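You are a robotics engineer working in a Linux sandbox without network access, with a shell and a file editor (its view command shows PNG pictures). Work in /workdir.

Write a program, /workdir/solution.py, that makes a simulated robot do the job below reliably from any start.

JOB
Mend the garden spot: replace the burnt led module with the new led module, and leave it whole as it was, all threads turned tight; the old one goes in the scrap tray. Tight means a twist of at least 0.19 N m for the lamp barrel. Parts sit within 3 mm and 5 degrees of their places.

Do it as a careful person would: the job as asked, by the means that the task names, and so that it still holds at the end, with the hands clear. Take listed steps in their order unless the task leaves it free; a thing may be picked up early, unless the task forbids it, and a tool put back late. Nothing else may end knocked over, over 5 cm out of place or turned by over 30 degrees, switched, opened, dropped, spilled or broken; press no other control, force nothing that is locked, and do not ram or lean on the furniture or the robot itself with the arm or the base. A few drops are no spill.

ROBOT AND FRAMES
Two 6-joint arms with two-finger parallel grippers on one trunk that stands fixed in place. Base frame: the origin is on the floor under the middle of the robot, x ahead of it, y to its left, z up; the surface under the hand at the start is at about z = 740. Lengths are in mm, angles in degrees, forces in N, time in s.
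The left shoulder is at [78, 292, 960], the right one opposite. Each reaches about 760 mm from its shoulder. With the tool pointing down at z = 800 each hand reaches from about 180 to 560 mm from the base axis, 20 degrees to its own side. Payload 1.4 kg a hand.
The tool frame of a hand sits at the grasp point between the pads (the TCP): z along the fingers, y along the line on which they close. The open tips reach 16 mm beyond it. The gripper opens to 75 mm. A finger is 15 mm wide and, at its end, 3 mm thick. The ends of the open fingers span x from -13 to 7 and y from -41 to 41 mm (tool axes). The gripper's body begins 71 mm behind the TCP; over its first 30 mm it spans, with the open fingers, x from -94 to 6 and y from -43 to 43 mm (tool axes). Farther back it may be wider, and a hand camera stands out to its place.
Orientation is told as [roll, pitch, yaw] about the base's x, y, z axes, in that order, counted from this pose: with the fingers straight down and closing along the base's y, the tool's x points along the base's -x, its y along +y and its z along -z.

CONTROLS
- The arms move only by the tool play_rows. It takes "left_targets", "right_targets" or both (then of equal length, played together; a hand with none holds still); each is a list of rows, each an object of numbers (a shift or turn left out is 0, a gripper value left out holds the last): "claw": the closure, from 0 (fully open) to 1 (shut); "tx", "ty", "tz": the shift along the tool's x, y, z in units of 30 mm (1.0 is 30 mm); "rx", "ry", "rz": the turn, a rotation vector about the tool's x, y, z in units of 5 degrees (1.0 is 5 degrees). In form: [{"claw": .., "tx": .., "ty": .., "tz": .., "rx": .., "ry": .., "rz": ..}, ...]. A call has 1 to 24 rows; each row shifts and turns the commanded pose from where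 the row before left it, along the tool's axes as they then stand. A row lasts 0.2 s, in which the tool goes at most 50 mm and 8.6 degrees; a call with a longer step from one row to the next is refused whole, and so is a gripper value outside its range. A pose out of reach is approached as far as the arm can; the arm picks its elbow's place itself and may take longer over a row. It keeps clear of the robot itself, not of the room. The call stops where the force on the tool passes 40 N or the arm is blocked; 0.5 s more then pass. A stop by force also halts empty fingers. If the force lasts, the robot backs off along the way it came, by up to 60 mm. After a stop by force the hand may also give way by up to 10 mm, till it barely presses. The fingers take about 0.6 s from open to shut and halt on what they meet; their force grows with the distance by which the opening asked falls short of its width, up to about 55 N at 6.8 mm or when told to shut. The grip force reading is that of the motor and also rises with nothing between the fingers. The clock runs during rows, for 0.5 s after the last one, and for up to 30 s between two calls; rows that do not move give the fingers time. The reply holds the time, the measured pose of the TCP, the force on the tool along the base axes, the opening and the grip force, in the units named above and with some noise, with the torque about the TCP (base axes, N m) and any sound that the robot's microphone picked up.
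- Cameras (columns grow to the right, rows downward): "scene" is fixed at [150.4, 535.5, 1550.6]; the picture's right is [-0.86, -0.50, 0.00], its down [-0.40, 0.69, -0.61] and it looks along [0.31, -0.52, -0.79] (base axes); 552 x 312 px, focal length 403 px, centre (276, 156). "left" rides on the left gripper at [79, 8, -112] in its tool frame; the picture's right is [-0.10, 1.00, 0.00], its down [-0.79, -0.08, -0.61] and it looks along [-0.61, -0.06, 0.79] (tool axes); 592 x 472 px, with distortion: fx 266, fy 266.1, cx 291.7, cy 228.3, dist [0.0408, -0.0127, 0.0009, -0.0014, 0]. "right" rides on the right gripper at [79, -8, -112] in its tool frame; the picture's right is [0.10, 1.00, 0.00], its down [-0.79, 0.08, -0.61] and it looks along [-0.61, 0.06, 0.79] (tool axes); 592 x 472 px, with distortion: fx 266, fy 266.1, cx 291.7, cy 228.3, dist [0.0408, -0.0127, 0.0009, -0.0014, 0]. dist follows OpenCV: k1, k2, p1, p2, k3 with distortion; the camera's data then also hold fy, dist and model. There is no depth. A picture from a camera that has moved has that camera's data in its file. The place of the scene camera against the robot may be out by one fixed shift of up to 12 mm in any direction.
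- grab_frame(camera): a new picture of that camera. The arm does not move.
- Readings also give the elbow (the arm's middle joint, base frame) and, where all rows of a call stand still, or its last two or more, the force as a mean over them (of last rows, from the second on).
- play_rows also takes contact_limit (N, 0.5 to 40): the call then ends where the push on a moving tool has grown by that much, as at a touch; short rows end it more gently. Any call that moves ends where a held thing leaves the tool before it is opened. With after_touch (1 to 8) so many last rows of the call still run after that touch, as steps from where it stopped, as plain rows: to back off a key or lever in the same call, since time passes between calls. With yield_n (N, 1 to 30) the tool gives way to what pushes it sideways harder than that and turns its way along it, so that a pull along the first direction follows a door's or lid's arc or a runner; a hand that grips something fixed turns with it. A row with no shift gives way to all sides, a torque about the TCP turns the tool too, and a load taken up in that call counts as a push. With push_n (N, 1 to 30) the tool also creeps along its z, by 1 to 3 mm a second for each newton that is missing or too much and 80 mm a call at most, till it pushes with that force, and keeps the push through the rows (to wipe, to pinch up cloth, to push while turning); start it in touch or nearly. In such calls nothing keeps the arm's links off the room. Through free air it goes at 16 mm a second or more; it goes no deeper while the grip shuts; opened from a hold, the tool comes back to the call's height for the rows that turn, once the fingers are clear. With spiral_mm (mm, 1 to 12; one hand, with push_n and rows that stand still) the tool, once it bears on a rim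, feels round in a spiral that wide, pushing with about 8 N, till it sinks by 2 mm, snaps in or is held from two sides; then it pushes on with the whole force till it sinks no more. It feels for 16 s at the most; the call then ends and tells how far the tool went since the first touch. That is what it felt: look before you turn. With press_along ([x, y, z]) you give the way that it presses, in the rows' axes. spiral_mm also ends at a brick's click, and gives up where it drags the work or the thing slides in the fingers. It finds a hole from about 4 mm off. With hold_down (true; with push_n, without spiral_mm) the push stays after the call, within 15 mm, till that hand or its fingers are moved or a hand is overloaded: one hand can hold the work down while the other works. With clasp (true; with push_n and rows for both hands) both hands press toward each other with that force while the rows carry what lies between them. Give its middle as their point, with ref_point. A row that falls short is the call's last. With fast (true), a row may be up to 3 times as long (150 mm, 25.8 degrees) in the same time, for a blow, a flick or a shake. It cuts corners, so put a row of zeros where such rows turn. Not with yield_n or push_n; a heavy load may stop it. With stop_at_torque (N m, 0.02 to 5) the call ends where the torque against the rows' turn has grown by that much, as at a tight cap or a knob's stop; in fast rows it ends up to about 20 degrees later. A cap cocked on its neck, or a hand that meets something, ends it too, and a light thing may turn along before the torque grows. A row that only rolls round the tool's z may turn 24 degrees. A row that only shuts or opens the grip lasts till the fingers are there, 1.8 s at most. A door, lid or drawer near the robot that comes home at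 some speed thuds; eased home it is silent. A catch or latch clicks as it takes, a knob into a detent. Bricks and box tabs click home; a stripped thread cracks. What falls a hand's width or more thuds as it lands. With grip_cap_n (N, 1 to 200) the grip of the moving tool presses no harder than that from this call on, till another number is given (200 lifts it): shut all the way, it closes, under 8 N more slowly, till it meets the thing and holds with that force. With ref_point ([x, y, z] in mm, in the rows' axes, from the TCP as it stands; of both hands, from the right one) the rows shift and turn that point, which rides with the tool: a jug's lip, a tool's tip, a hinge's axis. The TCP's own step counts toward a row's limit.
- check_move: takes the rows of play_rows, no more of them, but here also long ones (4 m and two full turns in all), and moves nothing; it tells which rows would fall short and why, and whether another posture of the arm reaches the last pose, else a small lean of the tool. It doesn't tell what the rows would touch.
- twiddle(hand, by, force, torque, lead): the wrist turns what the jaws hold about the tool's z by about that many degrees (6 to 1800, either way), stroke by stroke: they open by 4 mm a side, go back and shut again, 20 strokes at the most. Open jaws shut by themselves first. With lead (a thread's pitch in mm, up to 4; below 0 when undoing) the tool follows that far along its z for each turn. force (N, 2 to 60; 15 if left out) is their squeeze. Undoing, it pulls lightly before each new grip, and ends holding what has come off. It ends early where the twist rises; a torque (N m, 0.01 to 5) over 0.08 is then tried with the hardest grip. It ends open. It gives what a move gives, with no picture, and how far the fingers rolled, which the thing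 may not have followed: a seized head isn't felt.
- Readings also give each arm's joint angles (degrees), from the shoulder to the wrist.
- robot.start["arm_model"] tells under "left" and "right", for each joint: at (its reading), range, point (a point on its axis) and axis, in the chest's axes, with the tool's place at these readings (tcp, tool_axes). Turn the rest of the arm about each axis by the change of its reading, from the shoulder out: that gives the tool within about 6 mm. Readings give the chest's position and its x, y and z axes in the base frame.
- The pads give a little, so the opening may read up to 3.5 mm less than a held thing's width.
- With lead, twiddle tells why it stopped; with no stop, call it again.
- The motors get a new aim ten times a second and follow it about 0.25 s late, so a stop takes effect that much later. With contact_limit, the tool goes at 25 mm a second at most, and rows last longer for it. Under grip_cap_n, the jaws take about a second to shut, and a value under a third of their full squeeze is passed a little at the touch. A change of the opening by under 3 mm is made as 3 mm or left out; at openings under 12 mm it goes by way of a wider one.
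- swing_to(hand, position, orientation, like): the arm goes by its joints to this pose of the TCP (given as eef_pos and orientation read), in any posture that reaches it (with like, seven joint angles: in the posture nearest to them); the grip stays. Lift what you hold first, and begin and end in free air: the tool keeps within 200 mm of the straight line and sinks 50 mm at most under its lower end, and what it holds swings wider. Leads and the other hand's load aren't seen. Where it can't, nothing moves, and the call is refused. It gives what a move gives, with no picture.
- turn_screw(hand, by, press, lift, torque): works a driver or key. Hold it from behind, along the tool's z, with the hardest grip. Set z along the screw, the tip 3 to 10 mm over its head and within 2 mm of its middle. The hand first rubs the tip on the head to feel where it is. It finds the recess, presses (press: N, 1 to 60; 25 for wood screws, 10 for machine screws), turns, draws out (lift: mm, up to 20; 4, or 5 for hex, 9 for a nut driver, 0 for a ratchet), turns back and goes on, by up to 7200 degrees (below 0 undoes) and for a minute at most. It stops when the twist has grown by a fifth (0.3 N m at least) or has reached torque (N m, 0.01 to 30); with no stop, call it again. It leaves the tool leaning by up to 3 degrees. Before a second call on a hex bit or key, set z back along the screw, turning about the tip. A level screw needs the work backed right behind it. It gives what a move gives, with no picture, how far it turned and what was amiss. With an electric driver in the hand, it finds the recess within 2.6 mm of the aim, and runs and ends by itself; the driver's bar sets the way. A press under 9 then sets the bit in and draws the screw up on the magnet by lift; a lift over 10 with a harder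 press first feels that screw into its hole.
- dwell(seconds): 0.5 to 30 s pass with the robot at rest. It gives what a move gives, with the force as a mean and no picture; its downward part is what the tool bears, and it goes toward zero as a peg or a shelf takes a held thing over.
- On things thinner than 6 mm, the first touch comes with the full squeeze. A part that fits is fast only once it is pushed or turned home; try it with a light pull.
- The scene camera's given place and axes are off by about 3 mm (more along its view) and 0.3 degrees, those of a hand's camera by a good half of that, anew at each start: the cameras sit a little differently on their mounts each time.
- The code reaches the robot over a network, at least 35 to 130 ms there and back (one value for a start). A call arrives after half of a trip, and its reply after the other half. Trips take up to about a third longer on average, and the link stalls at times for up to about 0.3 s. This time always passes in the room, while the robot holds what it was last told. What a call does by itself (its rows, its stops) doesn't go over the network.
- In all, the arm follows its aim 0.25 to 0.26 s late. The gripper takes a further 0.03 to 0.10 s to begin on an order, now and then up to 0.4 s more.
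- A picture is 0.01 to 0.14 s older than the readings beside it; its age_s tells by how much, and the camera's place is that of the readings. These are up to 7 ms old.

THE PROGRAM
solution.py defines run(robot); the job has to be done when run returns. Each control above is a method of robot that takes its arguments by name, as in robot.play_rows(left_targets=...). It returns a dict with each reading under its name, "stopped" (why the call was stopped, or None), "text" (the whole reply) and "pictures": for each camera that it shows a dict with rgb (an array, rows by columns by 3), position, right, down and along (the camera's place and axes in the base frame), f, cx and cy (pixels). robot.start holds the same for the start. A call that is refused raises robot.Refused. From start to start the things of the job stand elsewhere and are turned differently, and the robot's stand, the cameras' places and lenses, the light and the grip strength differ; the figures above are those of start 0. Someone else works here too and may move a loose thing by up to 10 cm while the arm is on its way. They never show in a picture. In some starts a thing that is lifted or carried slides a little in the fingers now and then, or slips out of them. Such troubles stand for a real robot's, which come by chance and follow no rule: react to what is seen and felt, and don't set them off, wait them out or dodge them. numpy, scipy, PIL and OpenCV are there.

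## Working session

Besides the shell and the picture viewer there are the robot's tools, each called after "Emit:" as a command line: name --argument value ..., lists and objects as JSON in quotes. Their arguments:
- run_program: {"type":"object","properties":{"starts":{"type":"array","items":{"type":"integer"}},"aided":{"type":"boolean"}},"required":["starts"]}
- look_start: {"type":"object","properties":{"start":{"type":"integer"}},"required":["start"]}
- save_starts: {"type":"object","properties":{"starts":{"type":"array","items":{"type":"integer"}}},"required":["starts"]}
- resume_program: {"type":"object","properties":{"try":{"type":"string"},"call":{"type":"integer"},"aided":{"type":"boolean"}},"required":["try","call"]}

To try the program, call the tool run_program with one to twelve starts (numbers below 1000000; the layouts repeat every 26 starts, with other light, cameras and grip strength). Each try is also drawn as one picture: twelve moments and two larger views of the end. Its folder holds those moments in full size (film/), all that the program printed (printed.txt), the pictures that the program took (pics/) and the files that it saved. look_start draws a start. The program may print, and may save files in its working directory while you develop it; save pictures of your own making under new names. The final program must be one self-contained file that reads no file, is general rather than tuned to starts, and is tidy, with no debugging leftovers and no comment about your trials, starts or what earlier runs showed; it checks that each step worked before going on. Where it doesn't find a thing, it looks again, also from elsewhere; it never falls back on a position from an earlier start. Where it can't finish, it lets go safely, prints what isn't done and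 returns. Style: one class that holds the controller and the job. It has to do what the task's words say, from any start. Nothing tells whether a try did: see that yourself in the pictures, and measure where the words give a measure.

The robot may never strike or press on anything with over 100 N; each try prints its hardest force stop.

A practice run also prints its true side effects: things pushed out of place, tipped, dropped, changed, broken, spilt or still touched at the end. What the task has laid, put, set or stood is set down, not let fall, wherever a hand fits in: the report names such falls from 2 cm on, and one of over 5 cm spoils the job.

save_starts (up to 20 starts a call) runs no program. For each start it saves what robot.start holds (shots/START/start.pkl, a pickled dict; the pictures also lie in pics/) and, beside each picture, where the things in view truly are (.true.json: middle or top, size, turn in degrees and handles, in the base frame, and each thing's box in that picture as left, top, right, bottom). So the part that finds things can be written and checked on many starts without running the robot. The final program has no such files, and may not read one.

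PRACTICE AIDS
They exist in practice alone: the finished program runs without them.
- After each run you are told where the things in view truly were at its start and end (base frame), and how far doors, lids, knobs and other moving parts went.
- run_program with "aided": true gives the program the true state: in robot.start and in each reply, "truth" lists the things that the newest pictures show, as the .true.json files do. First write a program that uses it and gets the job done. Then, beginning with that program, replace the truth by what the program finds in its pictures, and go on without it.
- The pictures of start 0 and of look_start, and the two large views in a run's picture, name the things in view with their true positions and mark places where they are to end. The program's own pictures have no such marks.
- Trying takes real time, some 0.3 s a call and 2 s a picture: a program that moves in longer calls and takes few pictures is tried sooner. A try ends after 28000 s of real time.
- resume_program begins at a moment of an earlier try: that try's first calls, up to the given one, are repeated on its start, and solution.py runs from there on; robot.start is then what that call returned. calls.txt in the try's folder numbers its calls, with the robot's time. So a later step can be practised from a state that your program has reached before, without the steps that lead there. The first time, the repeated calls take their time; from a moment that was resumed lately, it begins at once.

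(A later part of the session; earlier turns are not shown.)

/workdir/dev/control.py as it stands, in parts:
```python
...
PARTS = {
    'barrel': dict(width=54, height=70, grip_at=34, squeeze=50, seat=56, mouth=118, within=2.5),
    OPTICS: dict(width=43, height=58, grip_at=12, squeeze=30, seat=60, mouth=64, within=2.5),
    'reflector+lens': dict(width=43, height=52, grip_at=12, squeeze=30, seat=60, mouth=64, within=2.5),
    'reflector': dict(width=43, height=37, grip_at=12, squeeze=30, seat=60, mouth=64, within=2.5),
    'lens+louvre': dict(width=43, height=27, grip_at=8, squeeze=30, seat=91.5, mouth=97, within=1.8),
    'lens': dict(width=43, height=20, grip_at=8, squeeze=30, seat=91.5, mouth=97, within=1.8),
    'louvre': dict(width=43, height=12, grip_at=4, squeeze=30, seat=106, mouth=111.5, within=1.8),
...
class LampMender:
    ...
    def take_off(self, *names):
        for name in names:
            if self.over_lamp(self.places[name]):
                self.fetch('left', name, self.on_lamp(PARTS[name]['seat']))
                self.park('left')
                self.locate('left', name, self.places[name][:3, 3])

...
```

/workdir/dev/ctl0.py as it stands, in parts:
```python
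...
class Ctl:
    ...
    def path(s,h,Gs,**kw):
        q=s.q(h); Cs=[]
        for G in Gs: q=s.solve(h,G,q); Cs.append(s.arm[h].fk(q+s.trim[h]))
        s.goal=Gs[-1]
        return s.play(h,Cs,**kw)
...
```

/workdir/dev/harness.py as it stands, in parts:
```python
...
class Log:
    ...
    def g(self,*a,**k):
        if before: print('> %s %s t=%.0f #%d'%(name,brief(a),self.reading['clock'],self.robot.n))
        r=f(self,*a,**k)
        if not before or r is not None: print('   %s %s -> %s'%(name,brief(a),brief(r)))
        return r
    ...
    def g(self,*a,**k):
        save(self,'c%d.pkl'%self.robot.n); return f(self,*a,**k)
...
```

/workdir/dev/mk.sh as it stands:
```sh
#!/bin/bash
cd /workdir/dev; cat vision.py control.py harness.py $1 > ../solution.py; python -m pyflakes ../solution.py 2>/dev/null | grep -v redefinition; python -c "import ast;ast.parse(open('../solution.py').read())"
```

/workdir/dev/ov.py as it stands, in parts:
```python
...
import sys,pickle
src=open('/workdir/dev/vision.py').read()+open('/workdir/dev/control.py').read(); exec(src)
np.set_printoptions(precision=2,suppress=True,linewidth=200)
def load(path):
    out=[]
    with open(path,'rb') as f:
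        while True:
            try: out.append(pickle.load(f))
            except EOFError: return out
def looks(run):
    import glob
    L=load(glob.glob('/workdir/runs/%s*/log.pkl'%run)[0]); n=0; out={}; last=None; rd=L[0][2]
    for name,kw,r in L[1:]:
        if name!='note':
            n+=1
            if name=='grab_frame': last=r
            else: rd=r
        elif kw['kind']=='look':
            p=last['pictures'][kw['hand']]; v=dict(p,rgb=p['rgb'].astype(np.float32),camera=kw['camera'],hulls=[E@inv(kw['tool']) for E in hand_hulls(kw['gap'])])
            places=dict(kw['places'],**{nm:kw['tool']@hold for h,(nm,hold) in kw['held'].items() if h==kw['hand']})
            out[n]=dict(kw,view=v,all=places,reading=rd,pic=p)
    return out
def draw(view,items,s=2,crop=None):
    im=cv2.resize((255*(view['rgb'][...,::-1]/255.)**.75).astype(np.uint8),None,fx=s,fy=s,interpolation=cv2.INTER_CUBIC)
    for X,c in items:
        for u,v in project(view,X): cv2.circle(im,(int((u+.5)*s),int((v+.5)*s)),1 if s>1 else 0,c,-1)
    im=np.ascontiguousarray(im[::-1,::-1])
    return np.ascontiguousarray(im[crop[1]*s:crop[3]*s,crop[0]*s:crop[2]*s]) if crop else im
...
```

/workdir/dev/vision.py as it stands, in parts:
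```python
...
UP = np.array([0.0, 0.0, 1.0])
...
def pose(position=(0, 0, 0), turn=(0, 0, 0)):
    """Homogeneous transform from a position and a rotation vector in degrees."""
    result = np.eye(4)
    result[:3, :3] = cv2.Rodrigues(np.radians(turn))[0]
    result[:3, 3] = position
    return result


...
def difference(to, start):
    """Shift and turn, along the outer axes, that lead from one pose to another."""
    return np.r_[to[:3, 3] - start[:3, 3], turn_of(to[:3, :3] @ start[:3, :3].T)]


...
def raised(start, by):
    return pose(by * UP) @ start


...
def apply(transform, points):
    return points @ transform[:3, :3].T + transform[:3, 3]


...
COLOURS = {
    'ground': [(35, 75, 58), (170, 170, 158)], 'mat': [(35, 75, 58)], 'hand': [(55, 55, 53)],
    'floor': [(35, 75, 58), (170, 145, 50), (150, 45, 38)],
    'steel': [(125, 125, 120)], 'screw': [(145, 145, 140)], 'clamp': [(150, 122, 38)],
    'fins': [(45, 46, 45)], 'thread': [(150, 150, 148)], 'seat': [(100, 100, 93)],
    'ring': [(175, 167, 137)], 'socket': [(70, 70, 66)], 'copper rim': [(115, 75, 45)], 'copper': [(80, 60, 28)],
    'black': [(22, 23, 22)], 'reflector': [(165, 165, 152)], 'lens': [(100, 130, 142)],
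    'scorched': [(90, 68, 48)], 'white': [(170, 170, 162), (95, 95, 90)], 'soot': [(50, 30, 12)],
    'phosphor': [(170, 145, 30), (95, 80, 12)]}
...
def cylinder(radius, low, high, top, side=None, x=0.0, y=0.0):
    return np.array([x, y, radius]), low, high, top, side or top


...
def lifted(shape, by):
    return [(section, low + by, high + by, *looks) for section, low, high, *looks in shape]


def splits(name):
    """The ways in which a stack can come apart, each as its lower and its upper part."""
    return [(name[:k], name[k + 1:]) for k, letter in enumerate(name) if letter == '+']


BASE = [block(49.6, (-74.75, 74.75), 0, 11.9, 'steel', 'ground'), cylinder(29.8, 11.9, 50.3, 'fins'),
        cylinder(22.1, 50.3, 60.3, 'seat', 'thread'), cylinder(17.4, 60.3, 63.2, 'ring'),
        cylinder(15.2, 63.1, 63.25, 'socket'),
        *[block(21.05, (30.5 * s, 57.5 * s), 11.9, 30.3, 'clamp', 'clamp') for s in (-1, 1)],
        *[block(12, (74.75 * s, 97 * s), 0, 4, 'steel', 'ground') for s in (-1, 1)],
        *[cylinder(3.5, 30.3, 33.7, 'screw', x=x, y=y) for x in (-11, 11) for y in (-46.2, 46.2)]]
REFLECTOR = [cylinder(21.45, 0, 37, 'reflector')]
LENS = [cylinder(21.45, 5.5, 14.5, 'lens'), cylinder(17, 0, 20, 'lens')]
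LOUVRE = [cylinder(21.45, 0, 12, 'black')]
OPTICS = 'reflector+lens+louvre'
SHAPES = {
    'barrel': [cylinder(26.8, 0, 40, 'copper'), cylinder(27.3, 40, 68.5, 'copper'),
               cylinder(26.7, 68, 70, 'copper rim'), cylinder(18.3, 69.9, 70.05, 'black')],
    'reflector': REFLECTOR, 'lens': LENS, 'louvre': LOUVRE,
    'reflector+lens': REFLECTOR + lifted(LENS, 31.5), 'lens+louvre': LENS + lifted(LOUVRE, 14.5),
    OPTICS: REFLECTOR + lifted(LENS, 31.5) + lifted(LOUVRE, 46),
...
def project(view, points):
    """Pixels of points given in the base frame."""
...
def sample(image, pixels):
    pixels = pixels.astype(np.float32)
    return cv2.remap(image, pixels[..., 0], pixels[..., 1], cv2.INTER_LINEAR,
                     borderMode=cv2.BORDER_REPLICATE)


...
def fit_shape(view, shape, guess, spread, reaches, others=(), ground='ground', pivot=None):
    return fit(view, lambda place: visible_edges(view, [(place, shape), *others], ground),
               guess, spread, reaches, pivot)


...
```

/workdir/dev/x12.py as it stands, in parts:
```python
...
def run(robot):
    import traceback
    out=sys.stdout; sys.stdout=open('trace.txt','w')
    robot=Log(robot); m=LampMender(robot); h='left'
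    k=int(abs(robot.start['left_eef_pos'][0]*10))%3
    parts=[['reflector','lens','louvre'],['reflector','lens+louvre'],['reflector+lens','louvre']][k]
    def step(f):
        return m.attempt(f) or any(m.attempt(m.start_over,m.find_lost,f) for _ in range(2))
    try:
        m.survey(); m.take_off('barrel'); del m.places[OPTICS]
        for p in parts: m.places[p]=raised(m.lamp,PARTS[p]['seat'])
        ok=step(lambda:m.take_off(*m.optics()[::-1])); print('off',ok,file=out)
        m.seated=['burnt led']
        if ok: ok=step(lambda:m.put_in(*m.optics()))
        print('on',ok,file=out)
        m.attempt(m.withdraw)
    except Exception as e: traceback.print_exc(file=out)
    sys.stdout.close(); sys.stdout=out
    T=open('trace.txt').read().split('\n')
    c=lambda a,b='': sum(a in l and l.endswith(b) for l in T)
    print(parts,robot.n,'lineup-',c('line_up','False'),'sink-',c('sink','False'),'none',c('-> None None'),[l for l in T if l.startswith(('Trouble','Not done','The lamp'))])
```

Emit:
run_program --starts '[310,311,312,313,314,315]' --aided true

```text
start 310: the program ran to its end; ended at 426 s after 289 calls; force stops 0; side effects: none; picture: runs/039_start310/film.png
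truly, at the start (base frame, mm): led module middle [387.0, 317.0, 751.0], turned -112.0 degrees; honeycomb louvre middle [410.0, 43.0, 852.0], turned -90.0 degrees; lamp barrel middle [410.0, 43.0, 827.0], turned -90.0 degrees; scrap tray top [404.0, -143.0, 744.0], turned -83.0 degrees; scrap tray middle [404.0, -143.0, 754.0], turned -83.0 degrees; spares tray middle [387.0, 317.0, 747.0], turned -112.0 degrees; leaflet middle [665.0, 10.0, 873.0], turned -90.0 degrees
truly, at the end (base frame, mm): led module middle [387.0, 317.0, 751.0], turned -112.0 degrees; beam reflector middle [411.0, 44.0, 819.0], turned -89.0 degrees; daylight lens middle [410.0, 44.0, 842.0], turned -90.0 degrees; honeycomb louvre middle [410.0, 45.0, 852.0], turned -90.0 degrees; lamp barrel middle [308.0, 106.0, 775.0], turned -58.0 degrees; scrap tray top [404.0, -143.0, 744.0], turned -83.0 degrees; spares tray middle [387.0, 317.0, 747.0], turned -112.0 degrees; scrap tray middle [404.0, -143.0, 754.0], turned -83.0 degrees
off True
on True
['reflector+lens', 'louvre'] 289 lineup- 1 sink- 0 none 1 []

start 311: the program ran to its end; ended at 385 s after 226 calls; force stops 0; side effects: none; picture: runs/039_start311/film.png
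truly, at the start (base frame, mm): led module middle [499.0, 301.0, 751.0], turned -101.0 degrees; daylight lens middle [410.0, -7.0, 842.0], turned -90.0 degrees; honeycomb louvre middle [410.0, -7.0, 852.0], turned -90.0 degrees; lamp barrel middle [410.0, -7.0, 827.0], turned -90.0 degrees; scrap tray top [438.0, -341.0, 744.0], turned -66.0 degrees; spares tray middle [499.0, 301.0, 747.0], turned -101.0 degrees; scrap tray middle [438.0, -341.0, 754.0], turned -66.0 degrees; leaflet middle [652.0, -6.0, 873.0], turned -88.0 degrees
truly, at the end (base frame, mm): led module middle [499.0, 301.0, 751.0], turned -101.0 degrees; beam reflector middle [275.0, -108.0, 759.0], turned -111.0 degrees; daylight lens middle [275.0, -108.0, 782.0], turned -112.0 degrees; honeycomb louvre middle [400.0, 131.0, 746.0], turned -75.0 degrees; lamp barrel middle [210.0, -40.0, 767.0], turned -161.0 degrees; burnt led module middle [410.0, -7.0, 807.0], turned -90.0 degrees; scrap tray top [438.0, -341.0, 744.0], turned -66.0 degrees; scrap tray middle [438.0, -341.0, 754.0], turned -66.0 degrees; spares tray middle [499.0, 301.0, 747.0], turned -101.0 degrees
off False
on False
['reflector', 'lens', 'louvre'] 226 lineup- 0 sink- 0 none 25 ['Trouble: there is no room to put the lens.', 'Trouble: there is no room to put the lens.', 'Trouble: there is no room to put the lens.']

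start 312: the program ran to its end; ended at 450 s after 283 calls; force stops 0; side effects: none; picture: runs/039_start312/film.png
truly, at the start (base frame, mm): led module middle [516.0, 367.0, 751.0], turned -92.0 degrees; honeycomb louvre middle [510.0, 93.0, 852.0], turned -90.0 degrees; lamp barrel middle [510.0, 93.0, 827.0], turned -90.0 degrees; scrap tray top [457.0, -204.0, 744.0], turned -96.0 degrees; scrap tray middle [457.0, -204.0, 754.0], turned -96.0 degrees; spares tray middle [516.0, 367.0, 747.0], turned -92.0 degrees
truly, at the end (base frame, mm): led module middle [516.0, 367.0, 751.0], turned -92.0 degrees; beam reflector middle [510.0, 93.0, 819.0], turned -89.0 degrees; daylight lens middle [510.0, 94.0, 842.0], turned -90.0 degrees; honeycomb louvre middle [510.0, 94.0, 852.0], turned -65.0 degrees; lamp barrel middle [410.0, 149.0, 775.0], turned -41.0 degrees; scrap tray top [457.0, -204.0, 744.0], turned -96.0 degrees; scrap tray middle [457.0, -204.0, 754.0], turned -96.0 degrees; spares tray middle [516.0, 367.0, 747.0], turned -92.0 degrees
off True
on True
['reflector+lens', 'louvre'] 283 lineup- 0 sink- 0 none 25 []

start 313: the program ran to its end; ended at 425 s after 273 calls; force stops 0; side effects: none; picture: runs/039_start313/film.png
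truly, at the start (base frame, mm): led module middle [379.0, 380.0, 751.0], turned -58.0 degrees; daylight lens middle [360.0, 93.0, 842.0], turned -90.0 degrees; honeycomb louvre middle [360.0, 93.0, 852.0], turned -90.0 degrees; lamp barrel middle [360.0, 93.0, 827.0], turned -90.0 degrees; scrap tray top [400.0, -119.0, 744.0], turned -89.0 degrees; scrap tray middle [400.0, -119.0, 754.0], turned -89.0 degrees; spares tray middle [379.0, 380.0, 747.0], turned -58.0 degrees; leaflet middle [593.0, 124.0, 873.0], turned -89.0 degrees
truly, at the end (base frame, mm): led module middle [379.0, 380.0, 751.0], turned -58.0 degrees; beam reflector middle [360.0, 92.0, 819.0], turned -90.0 degrees; daylight lens middle [360.0, 93.0, 842.0], turned -90.0 degrees; honeycomb louvre middle [360.0, 93.0, 852.0], turned -89.0 degrees; lamp barrel middle [257.0, 153.0, 775.0], turned -103.0 degrees; scrap tray top [400.0, -119.0, 744.0], turned -89.0 degrees; spares tray middle [379.0, 380.0, 747.0], turned -58.0 degrees; scrap tray middle [400.0, -119.0, 754.0], turned -89.0 degrees; leaflet middle [593.0, 124.0, 873.0], turned -89.0 degrees
off True
on True
['reflector+lens', 'louvre'] 273 lineup- 0 sink- 0 none 1 []

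start 314: the program ran to its end; ended at 512 s after 332 calls; force stops 0; side effects: none; picture: runs/039_start314/film.png
truly, at the start (base frame, mm): led module middle [497.0, 335.0, 751.0], turned -51.0 degrees; honeycomb louvre middle [460.0, 43.0, 852.0], turned -90.0 degrees; lamp barrel middle [460.0, 43.0, 827.0], turned -90.0 degrees; scrap tray top [473.0, -274.0, 744.0], turned -116.0 degrees; spares tray middle [497.0, 335.0, 747.0], turned -51.0 degrees; scrap tray middle [473.0, -274.0, 754.0], turned -116.0 degrees
truly, at the end (base frame, mm): led module middle [497.0, 335.0, 751.0], turned -51.0 degrees; beam reflector middle [459.0, 42.0, 819.0], turned -88.0 degrees; daylight lens middle [459.0, 42.0, 842.0], turned -88.0 degrees; honeycomb louvre middle [458.0, 42.0, 852.0], turned -88.0 degrees; lamp barrel middle [352.0, 83.0, 775.0], turned -50.0 degrees; scrap tray top [473.0, -274.0, 744.0], turned -116.0 degrees; scrap tray middle [473.0, -274.0, 754.0], turned -116.0 degrees; spares tray middle [497.0, 335.0, 747.0], turned -51.0 degrees
off True
on True
['reflector+lens', 'louvre'] 332 lineup- 0 sink- 0 none 154 ['Trouble: cannot find the louvre standing upright.']

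start 315: the program ran to its end; ended at 367 s after 223 calls; force stops 1, the hardest at 43 N; side effects: none; picture: runs/039_start315/film.png
truly, at the start (base frame, mm): led module middle [443.0, 356.0, 751.0], turned -121.0 degrees; daylight lens middle [410.0, 93.0, 842.0], turned -90.0 degrees; honeycomb louvre middle [410.0, 93.0, 852.0], turned -90.0 degrees; lamp barrel middle [410.0, 93.0, 827.0], turned -90.0 degrees; scrap tray top [380.0, -137.0, 744.0], turned -79.0 degrees; scrap tray middle [380.0, -137.0, 754.0], turned -79.0 degrees; spares tray middle [443.0, 356.0, 747.0], turned -121.0 degrees; leaflet middle [655.0, 68.0, 873.0], turned -93.0 degrees
truly, at the end (base frame, mm): led module middle [443.0, 356.0, 751.0], turned -121.0 degrees; beam reflector middle [378.0, 236.0, 759.0], turned -70.0 degrees; daylight lens middle [378.0, 237.0, 782.0], turned -70.0 degrees; honeycomb louvre middle [378.0, 237.0, 792.0], turned -71.0 degrees; lamp barrel middle [308.0, 151.0, 775.0], turned -50.0 degrees; burnt led module middle [411.0, 93.0, 807.0], turned -90.0 degrees; scrap tray top [380.0, -137.0, 744.0], turned -79.0 degrees; spares tray middle [443.0, 356.0, 747.0], turned -121.0 degrees; scrap tray middle [380.0, -137.0, 754.0], turned -79.0 degrees
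off True
on False
['reflector', 'lens+louvre'] 223 lineup- 0 sink- 1 none 24 ['Trouble: the fingers missed the reflector.', 'Trouble: lost sight of the reflector.', 'Trouble: lost sight of the reflector.', 'Trouble: lost sight of the reflector.']
```

```bash
cd /workdir/runs; awk '/> take_off \(louvre/{p=1} p' 039_start311/trace.txt | grep -v "glide\|lean_for" | cut -c1-200 | head -70
```

```text
> take_off (louvre,lens,reflector) t=221 #122
> grip (left,louvre,[410.72 -12.16 846.  ]) t=221 #122
   look #126 left 281 0.97  at [ -4.8   1.9 148.7]/14.3 surprise [-3.3 -0.6 -0.   0.3  0.4 -0.2] F [0.2, 0.1, 0.5] gap 64.9
   look #130 left 298 0.97  at [ -1.9   0.8 138.7]/15.1 surprise [ 0.2 -0.2  0.  -0.2 -0.   0. ] F [0.3, -1.0, 0.7] gap 64.9
   look #135 left 323 0.97  at [ -1.7   2.6 126.6]/15.0 surprise [ 0.3  0.5  0.   0.  -0.   0. ] F [1.2, 0.4, 0.7] gap 64.9
      truth lens[412, -8, 842] t0 y-90| louvre[412, -8, 853] t0 y-90|
> lift (left) t=236 #136
      truth lens[411, -8, 842] t0 y-90| louvre[412, -7, 863] t0 y-90|
      truth louvre[415, -10, 885] t1 y-90|
   look #140 left 258 0.98  at [  2.5  -0.2 158.1]/15.4 surprise [ 0.4  0.5 -1.2 -0.   0.1  0.1] F [1.9, -2.3, -0.4] gap 41.4
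   measure louvre -> louvre [  5.1  -2.5 139.6]/0.7 55 0.95 [ 1.4 -1.3  1.6 -0.3 -0.4  0. ] 
   parking_spot (left,louvre) -> [404. 124. 740.]
> set_down (left,[404. 124. 740.],green) t=241 #140
      truth louvre[402, 128, 785] t0 y-76|
   look #143 left 180 0.82  at [ -6.8 134.8  56.7]/14.7 surprise [ 2.  -3.1  2.  -0.4 -0.1 -0.2] F [-0.7, 0.3, 0.5] gap 41.4
   measure louvre -> louvre [ -4.2 133.3  38.4]/0.1 58 0.98 [-0.2  0.1  0.3 -0.  -0.   0. ] 
   surrounded_by ({},green,[404. 124. 740.],33.50) -> True
      truth louvre[400, 131, 772] t0 y-75|
      truth louvre[400, 131, 760] t0 y-75|
      truth louvre[400, 131, 746] t0 y-75|
   look #148 left 105 0.82  at [ -8.4 137.1  17.1]/14.0 surprise [ 1.2  0.2 -0.1 -0.   0.6  0.2] F [-1.6, 0.3, 4.2] gap 41.4
   measure louvre -> louvre [ -5.  135.1  -2.5]/0.5 56 0.98 [ 1.1 -0.6 -1.3 -0.5 -1.   0. ] 
   sink (left,[404.  124.  743.2],-27.10,(5)) -> True
> release (left) t=252 #148
   set_down (left,[404. 124. 740.],green) -> True
> locate (left,louvre,[405.74 122.9  737.53]) t=256 #150
   look #153 left 192 0.96  at [-16.1 142.1 126.1]/1.7 surprise [-0.5  1.2  0.1 -0.3 -1.1  0.1] F [-2.6, 0.4, -0.3] gap 65.3
   measure louvre -> None None 14 0.29 [-0.2 -5.3 -0.3 -0.   0.   0. ] 
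   measure louvre -> None None 0 0.0 [0. 0. 0. 0. 0. 0.] 
   measure louvre -> None None 24 0.47 [ 1.4  1.7 -0.3 -0.  -0.   0. ] 
   measure louvre -> None None 0 0.0 [0. 0. 0. 0. 0. 0.] 
   measure louvre -> None None 0 0.0 [0. 0. 0. 0. 0. 0.] 
   measure louvre -> None None 0 0.0 [0. 0. 0. 0. 0. 0.] 
   look #156 left 189 0.97  at [-15.5 142.4 204.3]/0.2 surprise [-0.6 -0.6 -0.2  0.1  0.  -0.2] F [-0.9, 0.0, -1.4] gap 65.3
   measure louvre -> None None 16 0.43 [-0.3 -4.6 -0.1  0.   0.   0. ] 
   measure louvre -> None None 0 0.0 [0. 0. 0. 0. 0. 0.] 
   measure louvre -> None None 0 0.0 [0. 0. 0. 0. 0. 0.] 
   measure louvre -> None None 16 0.41 [-0.1 -2.2 -0.   0.  -0.   0. ] 
   measure louvre -> None None 0 0.0 [0. 0. 0. 0. 0. 0.] 
   measure louvre -> None None 0 0.0 [0. 0. 0. 0. 0. 0.] 
   look #159 left 249 0.98  at [-19.9 134.  204.8]/1.0 surprise [-0.8 -0.4  0.7 -0.1  0.5 -0.2] F [1.6, -1.1, -0.3] gap 65.3
   measure louvre -> None None 18 0.47 [ 0.6 -3.  -0.3 -0.  -0.   0. ] 
   measure louvre -> None None 0 0.0 [0. 0. 0. 0. 0. 0.] 
   measure louvre -> None None 15 0.39 [-0.2 -2.7 -0.4  0.  -0.   0. ] 
   measure louvre -> None None 1 0.06 [-0.5  2.1 -0.1  0.   0.   0. ] 
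   measure louvre -> None None 3 0.09 [-0.5 -0.3  0.   0.  -0.  -0. ] 
   measure louvre -> None None 0 0.0 [0. 0. 0. 0. 0. 0.] 
   look #162 left 177 0.97  at [-10.1 149.  202.8]/0.1 surprise [ 0.7 -0.9 -0.8 -0.2 -0.3  0.6] F [2.5, -0.7, 0.5] gap 65.3
   measure louvre -> None None 15 0.39 [ 4.3  7.  -0.2  0.  -0.   0. ] 
   measure louvre -> None None 0 0.0 [0. 0. 0. 0. 0. 0.] 
   measure louvre -> None None 0 0.0 [0. 0. 0. 0. 0. 0.] 
   measure louvre -> None None 0 0.0 [0. 0. 0. 0. 0. 0.] 
   measure louvre -> None None 9 0.23 [-3.7  1.7 -0.1  0.  -0.   0. ] 
   measure louvre -> None None 5 0.29 [ 0.9  0.1 -0.  -0.   0.  -0. ] 
   look #165 left 187 0.95 NOT LOCATED at [-18.8 250.1 204.5]/0.7 surprise [0. 0. 0. 0. 0. 0.] F [2.1, -0.8, 0.7] gap 65.3
   measure louvre -> louvre [ -5.1 141.2  -2.6]/0.0 24 0.67 [-0.2  6.1 -0.1 -0.  -0.  -0. ] 
> grip (left,lens,[410.72 -12.16 831.5 ]) t=279 #165
   look #169 left 296 0.97  at [ -3.1   2.5 142.8]/14.5 surprise [-0.9  0.9 -0.8  0.5  0.1 -0.6] F [-1.8, 0.4, 0.4] gap 65.3
   look #173 left 319 0.97  at [ -2.   2. 126.]/14.9 surprise [ 0.   0.5  0.  -0.1  0.   0. ] F [-0.2, 0.9, 0.2] gap 65.3
   look #178 left 328 0.96  at [ -1.9   2.  115.2]/14.9 surprise [ 0.  -0.1 -0.6  0.  -0.1  0. ] F [0.0, -0.2, 0.6] gap 65.3
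> lift (left) t=296 #179
      truth lens[412, -8, 849] t0 y-91| reflector[412, -8, 826] t0 y-90|
      truth lens[411, -7, 874] t0 y-91| reflector[411, -7, 851] t0 y-90|
   look #183 left 292 0.98  at [ -1.4   2.4 146.4]/15.1 surprise [-0.7 -0.8 -0.9  0.1  0.1 -0.1] F [-0.2, -0.9, -2.1] gap 41.6
   measure lens -> lens [  0.3   1.  125.5]/0.5 57 0.95 [ 0.2 -0.2  2.1 -0.4 -0.6 -0. ] 
   parking_spot (left,lens) -> [308. -68. 740.]
> set_down (left,[308. -68. 740.],green) t=301 #183
      truth lens[311, -62, 787] t1 y-105| reflector[310, -62, 764] t1 y-104|
      truth lens[311, -63, 787] t1 y-105| reflector[311, -62, 764] t1 y-104|
   look #186 left 184 0.74  at [-101.5  -52.5   58.5]/14.6 surprise [ 2.7  0.7 -1.6  0.1 -0.8  0.8] F [0.5, -0.1, -0.2] gap 41.6
```

```bash
cd /workdir/runs; awk '/> take_off \(lens/{p=1} p' 039_start315/trace.txt | grep -v "glide\|lean_for" | cut -c1-200 | head -70
```

```text
> take_off (lens+louvre,reflector) t=239 #128
> grip (left,lens+louvre,[419.13  99.77 831.5 ]) t=239 #128
   look #132 left 301 0.96  at [  0.9   0.9 150.9]/0.6 surprise [-0.1 -0.2 -0.2  0.3  0.2 -0.3] F [-2.7, 1.6, -0.7] gap 65.5
   look #136 left 322 0.96  at [ -1.    1.  127.4]/0.4 surprise [-0.5  0.6  0.   0.1  0.   0. ] F [-0.5, -1.0, -0.1] gap 65.5
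   look #141 left 340 0.96  at [ -0.7  -0.2 114.3]/0.2 surprise [-0.8 -1.  -0.9 -0.1  0.1 -0.1] F [0.6, -1.3, 1.0] gap 65.5
      truth lens[410, 92, 842] t0 y-90| louvre[410, 92, 853] t0 y-90| reflector[410, 92, 819] t0 y-90|
> lift (left) t=257 #142
      truth lens[412, 92, 849] t0 y-90| louvre[412, 92, 859] t0 y-90| reflector[412, 92, 826] t0 y-90|
      truth lens[412, 92, 874] t0 y-90| louvre[412, 92, 885] t0 y-90| reflector[412, 92, 851] t0 y-90|
      truth lens[412, 91, 875] t0 y-90| louvre[413, 91, 886] t0 y-90| reflector[412, 91, 852] t0 y-90|
      truth lens[413, 91, 875] t0 y-90| reflector[413, 91, 852] t0 y-90|
   look #146 left 302 0.95  at [  1.2  -0.9 145.9]/0.6 surprise [ 1.9  0.5  0.1 -0.2 -0.1  0.2] F [0.0, -0.4, -1.8] gap 42.4
   measure lens+louvre -> lens+louvre [  2.5  -1.7 126.3]/0.4 93 0.87 [ 0.6 -0.1  1.7  0.4  0.5 -0. ] [(93, 0.87), (58, 0.82)]
   parking_spot (left,lens+louvre) -> [392. 244. 740.]
> set_down (left,[392. 244. 740.],green) t=261 #146
      truth lens[379, 238, 791] t1 y-70| louvre[379, 238, 801] t1 y-71| reflector[379, 238, 768] t1 y-70|
      truth reflector[379, 237, 767] t1 y-70|
   look #149 left 210 0.88  at [-27.3 145.5  59.1]/1.5 surprise [ 0.1 -0.7  0.  -0.8 -0.3 -0.1] F [0.5, -0.1, 0.3] gap 42.4
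   measure lens+louvre -> lens+louvre [-25.9 144.9  39.7]/0.8 99 0.89 [-0.2 -0.   0.2  0.   0.6 -0. ] [(99, 0.89), (62, 0.87)]
   surrounded_by ({},green,[392. 244. 740.],33.50) -> False
   set_down (left,[392. 244. 740.],green) -> False
   parking_spot (left,lens+louvre) -> [452. 232. 740.]
> set_down (left,[452. 232. 740.],green) t=267 #149
      truth lens[438, 226, 790] t1 y-46| louvre[438, 226, 800] t1 y-47| reflector[438, 226, 767] t1 y-46|
      truth reflector[438, 226, 766] t1 y-46|
   look #152 left 230 0.89  at [ 30.2 131.6  59.3]/1.4 surprise [-1.3 -0.3  0.9 -0.2 -0.1 -0.1] F [-1.0, 0.0, -0.5] gap 42.4
   measure lens+louvre -> lens+louvre [ 31.6 131.7  40. ]/1.0 99 0.89 [-0.2 -0.1  0.1 -0.1  0.4 -0. ] [(99, 0.89), (61, 0.84)]
   surrounded_by ({},green,[452. 232. 740.],33.50) -> False
   set_down (left,[452. 232. 740.],green) -> False
   parking_spot (left,lens+louvre) -> [392. 244. 740.]
> set_down (left,[392. 244. 740.],green) t=272 #152
      truth lens[381, 236, 788] t1 y-70| louvre[381, 236, 799] t1 y-70| reflector[381, 236, 765] t1 y-70|
      truth lens[380, 236, 788] t1 y-70| louvre[380, 236, 798] t1 y-70| reflector[381, 236, 764] t1 y-70|
   look #155 left 207 0.88  at [-26.5 143.5  56.6]/1.6 surprise [ 1.2 -0.4 -0.9  0.2 -0.   0.2] F [0.1, 0.4, 0.3] gap 42.4
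   measure lens+louvre -> lens+louvre [-25.  143.1  37.3]/0.4 101 0.89 [ 0.   0.   0.  -0.1  0.1  0. ] [(101, 0.89), (61, 0.86)]
   surrounded_by ({},green,[392. 244. 740.],33.50) -> True
      truth lens[378, 236, 782] t0 y-70| louvre[378, 236, 792] t0 y-71| reflector[378, 236, 759] t0 y-70|
      #158 play_rows [] stopped in row 3 (left hand): the force on the tool passed its limit at 43 N (the readings
   look #160 left 169 0.88  at [-29.  143.7  44.2]/1.2 surprise [ 0.7 -1.2  0.1 -0.2 -0.1 -0.1] F [1.4, -0.1, 10.4] gap 42.4
   measure lens+louvre -> lens+louvre [-26.9 143.2  30.3]/0.9 102 0.87 [ 0.9 -0.1  5.4 -0.2 -0.   0. ] [(102, 0.87), (63, 0.83)]
   sink (left,[392.   244.   742.75],-9.61,(5)) -> False
> release (left) t=283 #160
      truth lens[378, 237, 782] t0 y-70| louvre[378, 237, 792] t0 y-71|
   set_down (left,[392. 244. 740.],green) -> True
> locate (left,lens+louvre,[392.26 242.96 770.32]) t=286 #162
   look #165 left 182 0.95  at [-44.7 147.  119. ]/1.1 surprise [-0.1  1.5 -0.9 -0.   0.1 -0. ] F [1.3, 0.6, -0.5] gap 65.3
   measure lens+louvre -> lens+louvre [-26.9 144.1  30.5]/0.3 71 0.84 [-0.   0.9  0.2 -0.   0.2 -0. ] [(71, 0.84), (39, 0.67)]
> grip (left,reflector,[419.13  99.77 800.  ]) t=290 #165
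   look #169 left 336 0.97  at [ -3.1  -0.3 123.6]/0.9 surprise [-0.2  0.5  0.8  0.7 -0.1  0.2] F [-2.0, 0.8, -0.2] gap 65.3
   look #173 left 337 0.94  at [-2.5 -0.1 99.8]/0.5 surprise [-1.1 -0.   0.5  0.1  0.1 -0.1] F [-0.7, -0.3, 0.7] gap 65.3
   look #178 left 342 0.94  at [-0.1 -0.  88.6]/0.1 surprise [-0.5 -0.2 -0.1  0.1 -0.1 -0.1] F [0.0, -0.2, 1.1] gap 65.3
      truth burnt[411, 93, 808] t0 y-90|
      truth burnt[411, 93, 807] t0 y-90|
Trouble: the fingers missed the reflector.
> start_over () t=309 #180
> locate (left,reflector,[419.68  99.41 740.  ]) t=311 #182
   look #185 left 408 0.96  at [-14.6   9.3 119.1]/0.9 surprise [ 0.3  1.2 -1.1 -0.2 -0.4  0.1] F [1.9, -0.7, 0.3] gap 64.5
   measure reflector -> None None 0 0.0 [0. 0. 0. 0. 0. 0.] 
   measure reflector -> None None 20 0.32 [ 5.2 -2.8 -1.7 -2.2  2.  -0. ] 
   measure reflector -> None None 0 0.0 [0. 0. 0. 0. 0. 0.] 
   measure reflector -> None None 27 0.56 [-0.  -0.4 -1.   0.5  0.1  0. ] 
   measure reflector -> None None 0 0.0 [0. 0. 0. 0. 0. 0.] 
   measure reflector -> None None 0 0.0 [0. 0. 0. 0. 0. 0.] 
   measure reflector -> None None 19 0.4 [-0.3  0.2 -0.1 -0.  -0.   0. ] 
   measure reflector -> None None 25 0.5 [-1.2  2.3 -0.6  0.1 -0.1 -0. ] 
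   measure reflector -> None None 0 0.0 [0. 0. 0. 0. 0. 0.] 
   measure reflector -> None None 1 0.02 [ 2.4  4.7  0.  -0.   0.   0. ] 
   measure reflector -> None None 0 0.0 [0. 0. 0. 0. 0. 0.] 
   measure reflector -> None None 0 0.0 [0. 0. 0. 0. 0. 0.] 
   look #188 left 345 0.98  at [-28.9  14.5 198.9]/9.4 surprise [-0.6  0.   0.3 -0.1  0.  -0.1] F [2.1, -1.2, 0.5] gap 64.5
```

```bash
cd /workdir/dev; cat > h1.py <<'E'
from ov import *
def crop(k,centre,r=45,s=4,items=()):
    u,v=project(k['view'],centre[None])[0]; W,H=592,472
    u,v=W-1-u,H-1-v; c=[int(np.clip(u-r,0,W-2*r)),int(np.clip(v-r,0,H-2*r))]; c+= [c[0]+2*r,c[1]+2*r]
    return draw(k['view'],items,s,c)
if __name__=='__main__':
    ims=[]
    for run,n,P in [('039_start311',153,[-5,138,5]),('039_start311',156,[-5,138,5]),('039_start311',126,[0,0,110]),('039_start311',169,[0,0,105])]:
        k=looks(run)[n]; ims.append(crop(k,k['lamp'][:3,3]+P,50,3))
    K=looks('039_start310'); 
    for n,k in K.items():
        if 'louvre' in k['all'] and n>140: print(n,{a:(p[:3,3]-k['lamp'][:3,3]).round() for a,p in k['all'].items() if a in OPTICS},(k['tool'][:3,3]-k['lamp'][:3,3]).round())
    cv2.imwrite('/workdir/pics/z.png',np.hstack(ims))
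E
python h1.py | head -14
```

```text
141 {'reflector+lens': array([ 0.,  0., 60.]), 'louvre': array([  0.,   0., 106.])} [  0.  -0. 129.]
144 {'reflector+lens': array([ 0.,  0., 60.]), 'louvre': array([  0.,   0., 106.])} [  0.   0. 127.]
149 {'reflector+lens': array([ 0.,  0., 60.]), 'louvre': array([  2.,   1., 136.])} [  3.   0. 157.]
152 {'reflector+lens': array([ 0.,  0., 60.]), 'louvre': array([-18., 145.,  39.])} [-19. 146.  58.]
157 {'reflector+lens': array([ 0.,  0., 60.]), 'louvre': array([-19., 145.,  -1.])} [-19. 145.  19.]
162 {'reflector+lens': array([ 0.,  0., 60.]), 'louvre': array([-19., 145.,   0.])} [-32. 150. 120.]
166 {'reflector+lens': array([ 0.,  0., 60.]), 'louvre': array([-19., 145.,  -0.])} [  2.  -1. 143.]
170 {'reflector+lens': array([ 0.,  0., 60.]), 'louvre': array([-19., 145.,  -0.])} [ -1.   1. 101.]
175 {'reflector+lens': array([ 0.,  0., 60.]), 'louvre': array([-19., 145.,  -0.])} [-1.  0. 88.]
180 {'louvre': array([-19., 145.,  -0.]), 'reflector+lens': array([ 2., -1., 91.])} [  1.  -1. 118.]
183 {'louvre': array([-19., 145.,  -0.]), 'reflector+lens': array([-103.,  -61.,   39.])} [-104.  -60.   64.]
188 {'louvre': array([-19., 145.,  -0.]), 'reflector+lens': array([-102.,  -59.,    1.])} [-103.  -59.   26.]
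193 {'louvre': array([-19., 145.,  -0.]), 'reflector+lens': array([-102.,  -59.,    2.])} [-110.  -48.  120.]
196 {'louvre': array([-19., 145.,  -0.]), 'reflector+lens': array([-101.,  -57.,    0.])} [-110.  -47.  121.]
```

View /workdir/pics/z.png

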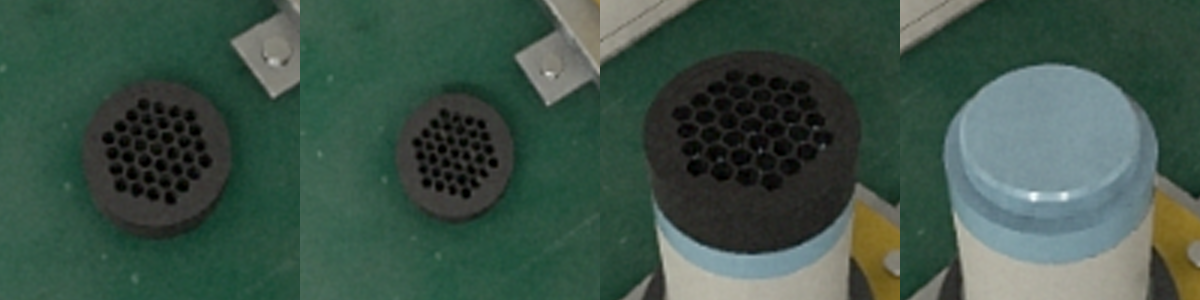

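```bash
cd /workdir/dev; cat > h2.py <<'E'
# dataset of views that show optics stacks, with the poses the program had for them
from ov import *
import glob,os
from multiprocessing import Pool
def one(run):
    out=[]
    K=looks(run); ns=sorted(K)
    for n in ns:
        k=K[n]; T=k['truth']
        if k['hand']!='left': continue
        allp={(OPTICS if a=='optics' else a):p for a,p in k['all'].items()}
        held=[(OPTICS if nm=='optics' else nm) for nm,_ in k['held'].values()]
        for a,p in allp.items():
            if a not in OPTICS: continue
            if norm(p[:3,3]-k['tool'][:3,3])>230: continue
            if 'barrel' in allp and norm(allp['barrel'][:2,3]-p[:2,3])<30: continue
            if held and a not in held: continue
            if not held and norm(p[:2,3]-k['tool'][:2,3])>60: continue
            v=dict(k['view'],rgb=k['view']['rgb'].astype(np.uint8))
            out.append(dict(run=run,n=n,name=a,place=p,all=allp,lamp=k['lamp'],view=v,held=a in held,tool=k['tool'],truth={x:T[x]['centre'] for x in T if x.split()[-1] in('reflector','lens','louvre')}))
    return out
if __name__=='__main__':
    runs=[os.path.basename(r) for p in sys.argv[2:] for r in sorted(glob.glob('/workdir/runs/%s'%p))]
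    with Pool(6) as P: D=sum(P.map(one,[r+'/' if 0 else r for r in runs]),[])
    pickle.dump(D,open(sys.argv[1],'wb'))
    import collections; print(collections.Counter((d['name'],d['held']) for d in D))
E
sed -i "s#glob.glob('/workdir/runs/%s\*/log.pkl'%run)\[0\]#sorted(glob.glob('/workdir/runs/%s*/log.pkl'%run),key=len)[0]#" ov.py
nproc; free -g | head -2; python h2.py /tmp/pieces.pkl '039_*' ; python h2.py /tmp/whole.pkl '033_*' '037_*' '030_*'
cat > h3.py <<'E'
from ov import *
D=pickle.load(open('/tmp/pieces.pkl','rb'))
for d in D:
    if d['name']=='louvre' and not d['held'] and d['place'][2,3]<750:
        v=dict(d['view'],rgb=d['view']['rgb'].astype(np.float32)); a=np.linspace(0,6.28,40)
        ring=lambda r,z: np.median(sample(v['rgb'],project(v,apply(d['place'],np.c_[r*np.cos(a),r*np.sin(a),z+0*a]))[None])[0],0).round()
        print(d['run'],d['n'],'top',ring(19,12),'near',ring(26,12),'far',ring(40,0))
E
python h3.py | awk 'NR%3==0'
```

```text
2
               total        used        free      shared  buff/cache   available
Mem:               3           0           3           0           0           3
Counter({('reflector+lens', False): 53, ('louvre', False): 53, ('louvre', True): 32, ('reflector+lens', True): 28, ('reflector', False): 19, ('lens', True): 13, ('lens', False): 6, ('lens+louvre', True): 5, ('lens+louvre', False): 4})
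Counter({('reflector+lens+louvre', False): 262, ('reflector+lens+louvre', True): 219})
039_start310 242 top [28. 28. 26.] near [17. 41. 30.] far [23. 51. 37.]
039_start311 153 top [34. 34. 31.] near [18. 45. 32.] far [24. 55. 41.]
039_start311 162 top [31. 34. 30.] near [16. 40. 28.] far [22. 52. 37.]
039_start312 158 top [45. 45. 43.] near [22. 54. 40.] far [29. 65. 49.]
039_start312 244 top [33. 32. 31.] near [23. 49. 37.] far [26. 59. 43.]
039_start313 154 top [32. 33. 31.] near [16. 43. 32.] far [20. 54. 40.]
039_start313 238 top [26. 27. 25.] near [14. 40. 29.] far [20. 51. 38.]
039_start314 157 top [37. 38. 34.] near [19. 44. 32.] far [25. 59. 42.]
039_start314 271 top [32. 34. 30.] near [18. 48. 34.] far [25. 58. 42.]
039_start314 280 top [38. 38. 35.] near [20. 52. 37.] far [26. 62. 44.]
039_start314 302 top [28. 27. 25.] near [22. 36. 26.] far [25. 47. 35.]
```

```bash
cd /workdir/dev; cat > h4.py <<'E'
from ov import *
D=pickle.load(open('/tmp/pieces.pkl','rb')); W=pickle.load(open('/tmp/whole.pkl','rb'))[::8]
def ev(ds,shape):
    out=[]
    for d in ds:
        v=dict(d['view'],rgb=d['view']['rgb'].astype(np.float32))
        others=[(d['lamp'],BASE)]+[(p,SHAPES[a]) for a,p in d['all'].items() if a!=d['name']]
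        p,c,s=fit_shape(v,shape,d['place'],[3,3,2,1.5,1.5,.01],(10,5,3),others)
        out.append((c,s,*difference(p,d['place'])[:3]))
    o=np.array(out); return 'n%d count %.0f share mean %.2f min %s dz %.1f'%(len(o),o[:,0].mean(),o[:,1].mean(),np.sort(o[:,1])[:4].round(2),o[:,4].mean())
V=[d for d in D if d['name']=='louvre' and d['run']!='039_start311x']
for cols in ([(22,23,22)],[(22,23,22),(52,52,50)],[(52,52,50)],[(25,25,24),(45,45,43),(58,58,55)]):
    COLOURS['louvre']=cols
    L=[cylinder(21.45,0,12,'louvre')]
    print(cols,'\n table',ev([d for d in V if not d['held'] and d['place'][2,3]<760],L),'\n lamp',ev([d for d in V if not d['held'] and d['place'][2,3]>760],L),'\n held',ev([d for d in V if d['held']],L),'\n whole',ev(W,REFLECTOR+lifted(LENS,31.5)+lifted(L,46)))
RL=[d for d in D if d['name']=='reflector+lens' and 'louvre' not in [a for a,p in d['all'].items() if norm(p[:2,3]-d['place'][:2,3])<20]][::2]
for r,h in ((17,20),(17.5,20),(18,20),(17.5,19),(18,19),(17.5,21),(0,0)):
    print(r,h,ev(RL,REFLECTOR+lifted([cylinder(21.45,5.5,14.5,'lens')]+([cylinder(r,0,h,'lens')] if r else []),31.5)))
E
python h4.py
```

```text
[(22, 23, 22)] 
 table n33 count 35 share mean 0.57 min [0.27 0.29 0.29 0.29] dz -0.0 
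 lamp n20 count 69 share mean 0.98 min [0.87 0.89 0.96 0.97] dz -0.0 
 held n32 count 57 share mean 0.94 min [0.86 0.87 0.88 0.88] dz 0.3 
 whole n61 count 148 share mean 0.93 min [0.31 0.75 0.86 0.87] dz 0.2
[(22, 23, 22), (52, 52, 50)] 
 table n33 count 56 share mean 0.98 min [0.76 0.89 0.89 0.95] dz 0.1 
 lamp n20 count 70 share mean 0.99 min [0.94 0.98 0.98 0.99] dz -0.0 
 held n32 count 59 share mean 0.97 min [0.91 0.92 0.92 0.93] dz 0.3 
 whole n61 count 149 share mean 0.94 min [0.12 0.75 0.88 0.9 ] dz 0.2
[(52, 52, 50)] 
 table n33 count 56 share mean 0.98 min [0.76 0.87 0.89 0.95] dz 0.1 
 lamp n20 count 70 share mean 0.99 min [0.94 0.97 0.97 0.98] dz -0.0 
 held n32 count 59 share mean 0.97 min [0.91 0.92 0.93 0.93] dz 0.3 
 whole n61 count 149 share mean 0.94 min [0.13 0.75 0.88 0.88] dz 0.2
[(25, 25, 24), (45, 45, 43), (58, 58, 55)] 
 table n33 count 56 share mean 1.00 min [0.95 0.99 0.99 0.99] dz 0.1 
 lamp n20 count 70 share mean 0.99 min [0.94 0.98 0.98 0.99] dz -0.0 
 held n32 count 60 share mean 0.98 min [0.93 0.93 0.95 0.96] dz 0.3 
 whole n61 count 152 share mean 0.96 min [0.13 0.82 0.92 0.93] dz 0.2
17 20 n32 count 115 share mean 0.97 min [0.87 0.87 0.91 0.93] dz 0.6
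17.5 20 n32 count 115 share mean 0.97 min [0.88 0.89 0.92 0.92] dz 0.2
18 20 n32 count 114 share mean 0.97 min [0.85 0.88 0.89 0.9 ] dz -0.2
17.5 19 n32 count 114 share mean 0.96 min [0.87 0.88 0.88 0.91] dz 1.0
18 19 n32 count 115 share mean 0.96 min [0.85 0.87 0.88 0.9 ] dz 0.7
17.5 21 n32 count 114 share mean 0.97 min [0.9  0.92 0.92 0.93] dz -0.7
0 0 n32 count 104 share mean 0.88 min [0.71 0.73 0.73 0.76] dz 0.8
```

```bash
cd /workdir/dev; python - <<'E'
def edit(path,pairs):
    s=open(path).read()
    for a,b in pairs:
        assert s.count(a)==1,(a,s.count(a))
        s=s.replace(a,b)
    open(path,'w').write(s)
edit('vision.py',[
("""    'scorched': [(90""","""    'louvre': [(25, 25, 24), (45, 45, 43), (58, 58, 55)],
    'scorched': [(90"""),
("cylinder(17, 0, 20, 'lens')","cylinder(17.5, 0, 20.5, 'lens')"),
("LOUVRE = [cylinder(21.45, 0, 12, 'black')]","LOUVRE = [cylinder(21.45, 0, 12, 'louvre')]"),
])
edit('control.py',[("height=27, grip_at=8,","height=27, grip_at=9,"),("height=20, grip_at=8,","height=21, grip_at=9,")])
edit('x12.py',[("k=int(abs(robot.start['left_eef_pos'][0]*10))%3","k=int(abs(robot.start['left_eef_pos'][0]*10))%2"),
("        ok=step(lambda:m.take_off(","        for p in ('lens','lens+louvre'): PARTS[p]['grip_at']=11.5\n        ok=step(lambda:m.take_off("),
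("        m.seated=['burnt led']\n","        m.seated=['burnt led']\n        for p in ('lens','lens+louvre'): PARTS[p]['grip_at']=9\n")])
E
./mk.sh x12.py
cat > h5.py <<'E'
# which kind wins when the program believes the whole stack is there
from ov import *
import collections
def kinds(d,name):
    v=dict(d['view'],rgb=d['view']['rgb'].astype(np.float32))
    base=d['place']@pose((PARTS[name]['seat']-PARTS[d['name']]['seat'])*UP)
    others=[(d['lamp'],BASE)]+[(p,SHAPES[a]) for a,p in d['all'].items() if a!=d['name']]
    if d['held']:
        pieces=[u for _,u in splits(name)]; gs=[raised(base,-s) for s in (np.arange(0,46,7) if d['name']==name else np.arange(-10,36,7))]; sp=[3,3,2,1.5,1.5,.01]
    else:
        pieces=[l for l,_ in splits(name)]; gs=[pose(base[:3,3]+[2,-2,0])]; sp=[10,10,2,1,1,.01]
    return {k:max((fit_shape(v,SHAPES[k],g@pose((PARTS[k]['seat']-PARTS[name]['seat'])*UP),sp,(10,5,3),others)[1:] for g in gs),key=lambda f:f[0]*f[1]**2) for k in [name]+pieces}
if __name__=='__main__':
  R=collections.defaultdict(list)
  for f in sys.argv[2:]:
    for d in pickle.load(open(f,'rb'))[::int(sys.argv[1])]:
        if d['held'] and not OPTICS.endswith(d['name']): name=d['name'] if '+' in d['name'] else ('reflector+lens' if d['name']=='lens' else None)
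        elif not d['held'] and not OPTICS.startswith(d['name']): name='lens+louvre' if d['name']!='louvre' else None
        else: name=OPTICS
        if not name: continue
        if not d['held'] and any(a in OPTICS and a!=d['name'] and norm(p[:2,3]-d['place'][:2,3])<20 for a,p in d['all'].items()): continue
        r=kinds(d,name); sc={k:c*s*s for k,(c,s) in r.items()}
        R[(d['name'],d['held'],name)].append((sc[d['name']]/max(1e-3,max(v for k,v in sc.items() if k!=d['name'])),d['run'],d['n'],[(c,round(s,2)) for c,s in r.values()]))
  for k,v in R.items():
    v.sort(); print(k,len(v),'median %.2f'%v[len(v)//2][0])
    for x in v[:6]: print('    %.2f'%x[0],*x[1:])
E
time python h5.py 1 /tmp/whole.pkl
```

```text
('reflector+lens+louvre', False, 'reflector+lens+louvre') 262 median 2.64
    0.05 037_start202 292 [(15, 0.1), (24, 0.34), (19, 0.17)]
    0.07 037_start202 314 [(16, 0.09), (21, 0.32), (15, 0.13)]
    0.10 037_start202 326 [(22, 0.13), (25, 0.39), (20, 0.18)]
    0.10 037_start202 353 [(23, 0.13), (30, 0.36), (12, 0.1)]
    0.11 037_start202 348 [(21, 0.13), (26, 0.36), (22, 0.17)]
    0.11 037_start202 331 [(22, 0.13), (26, 0.36), (16, 0.14)]
('reflector+lens+louvre', True, 'reflector+lens+louvre') 219 median 1.72
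    0.43 037_start202 267 [(101, 0.7), (115, 0.99), (70, 1.0)]
    0.48 037_start202 272 [(101, 0.7), (112, 0.96), (66, 0.92)]
    0.73 037_start202 278 [(114, 0.82), (109, 0.98), (69, 0.97)]
    1.24 030_start108 258 [(154, 0.92), (122, 0.93), (84, 0.93)]
    1.25 037_start19 278 [(159, 0.91), (126, 0.92), (89, 0.95)]
    1.26 033_start201 288 [(166, 0.94), (132, 0.94), (90, 0.96)]
real	3m13.689s
user	3m12.724s
sys	0m0.218s
```

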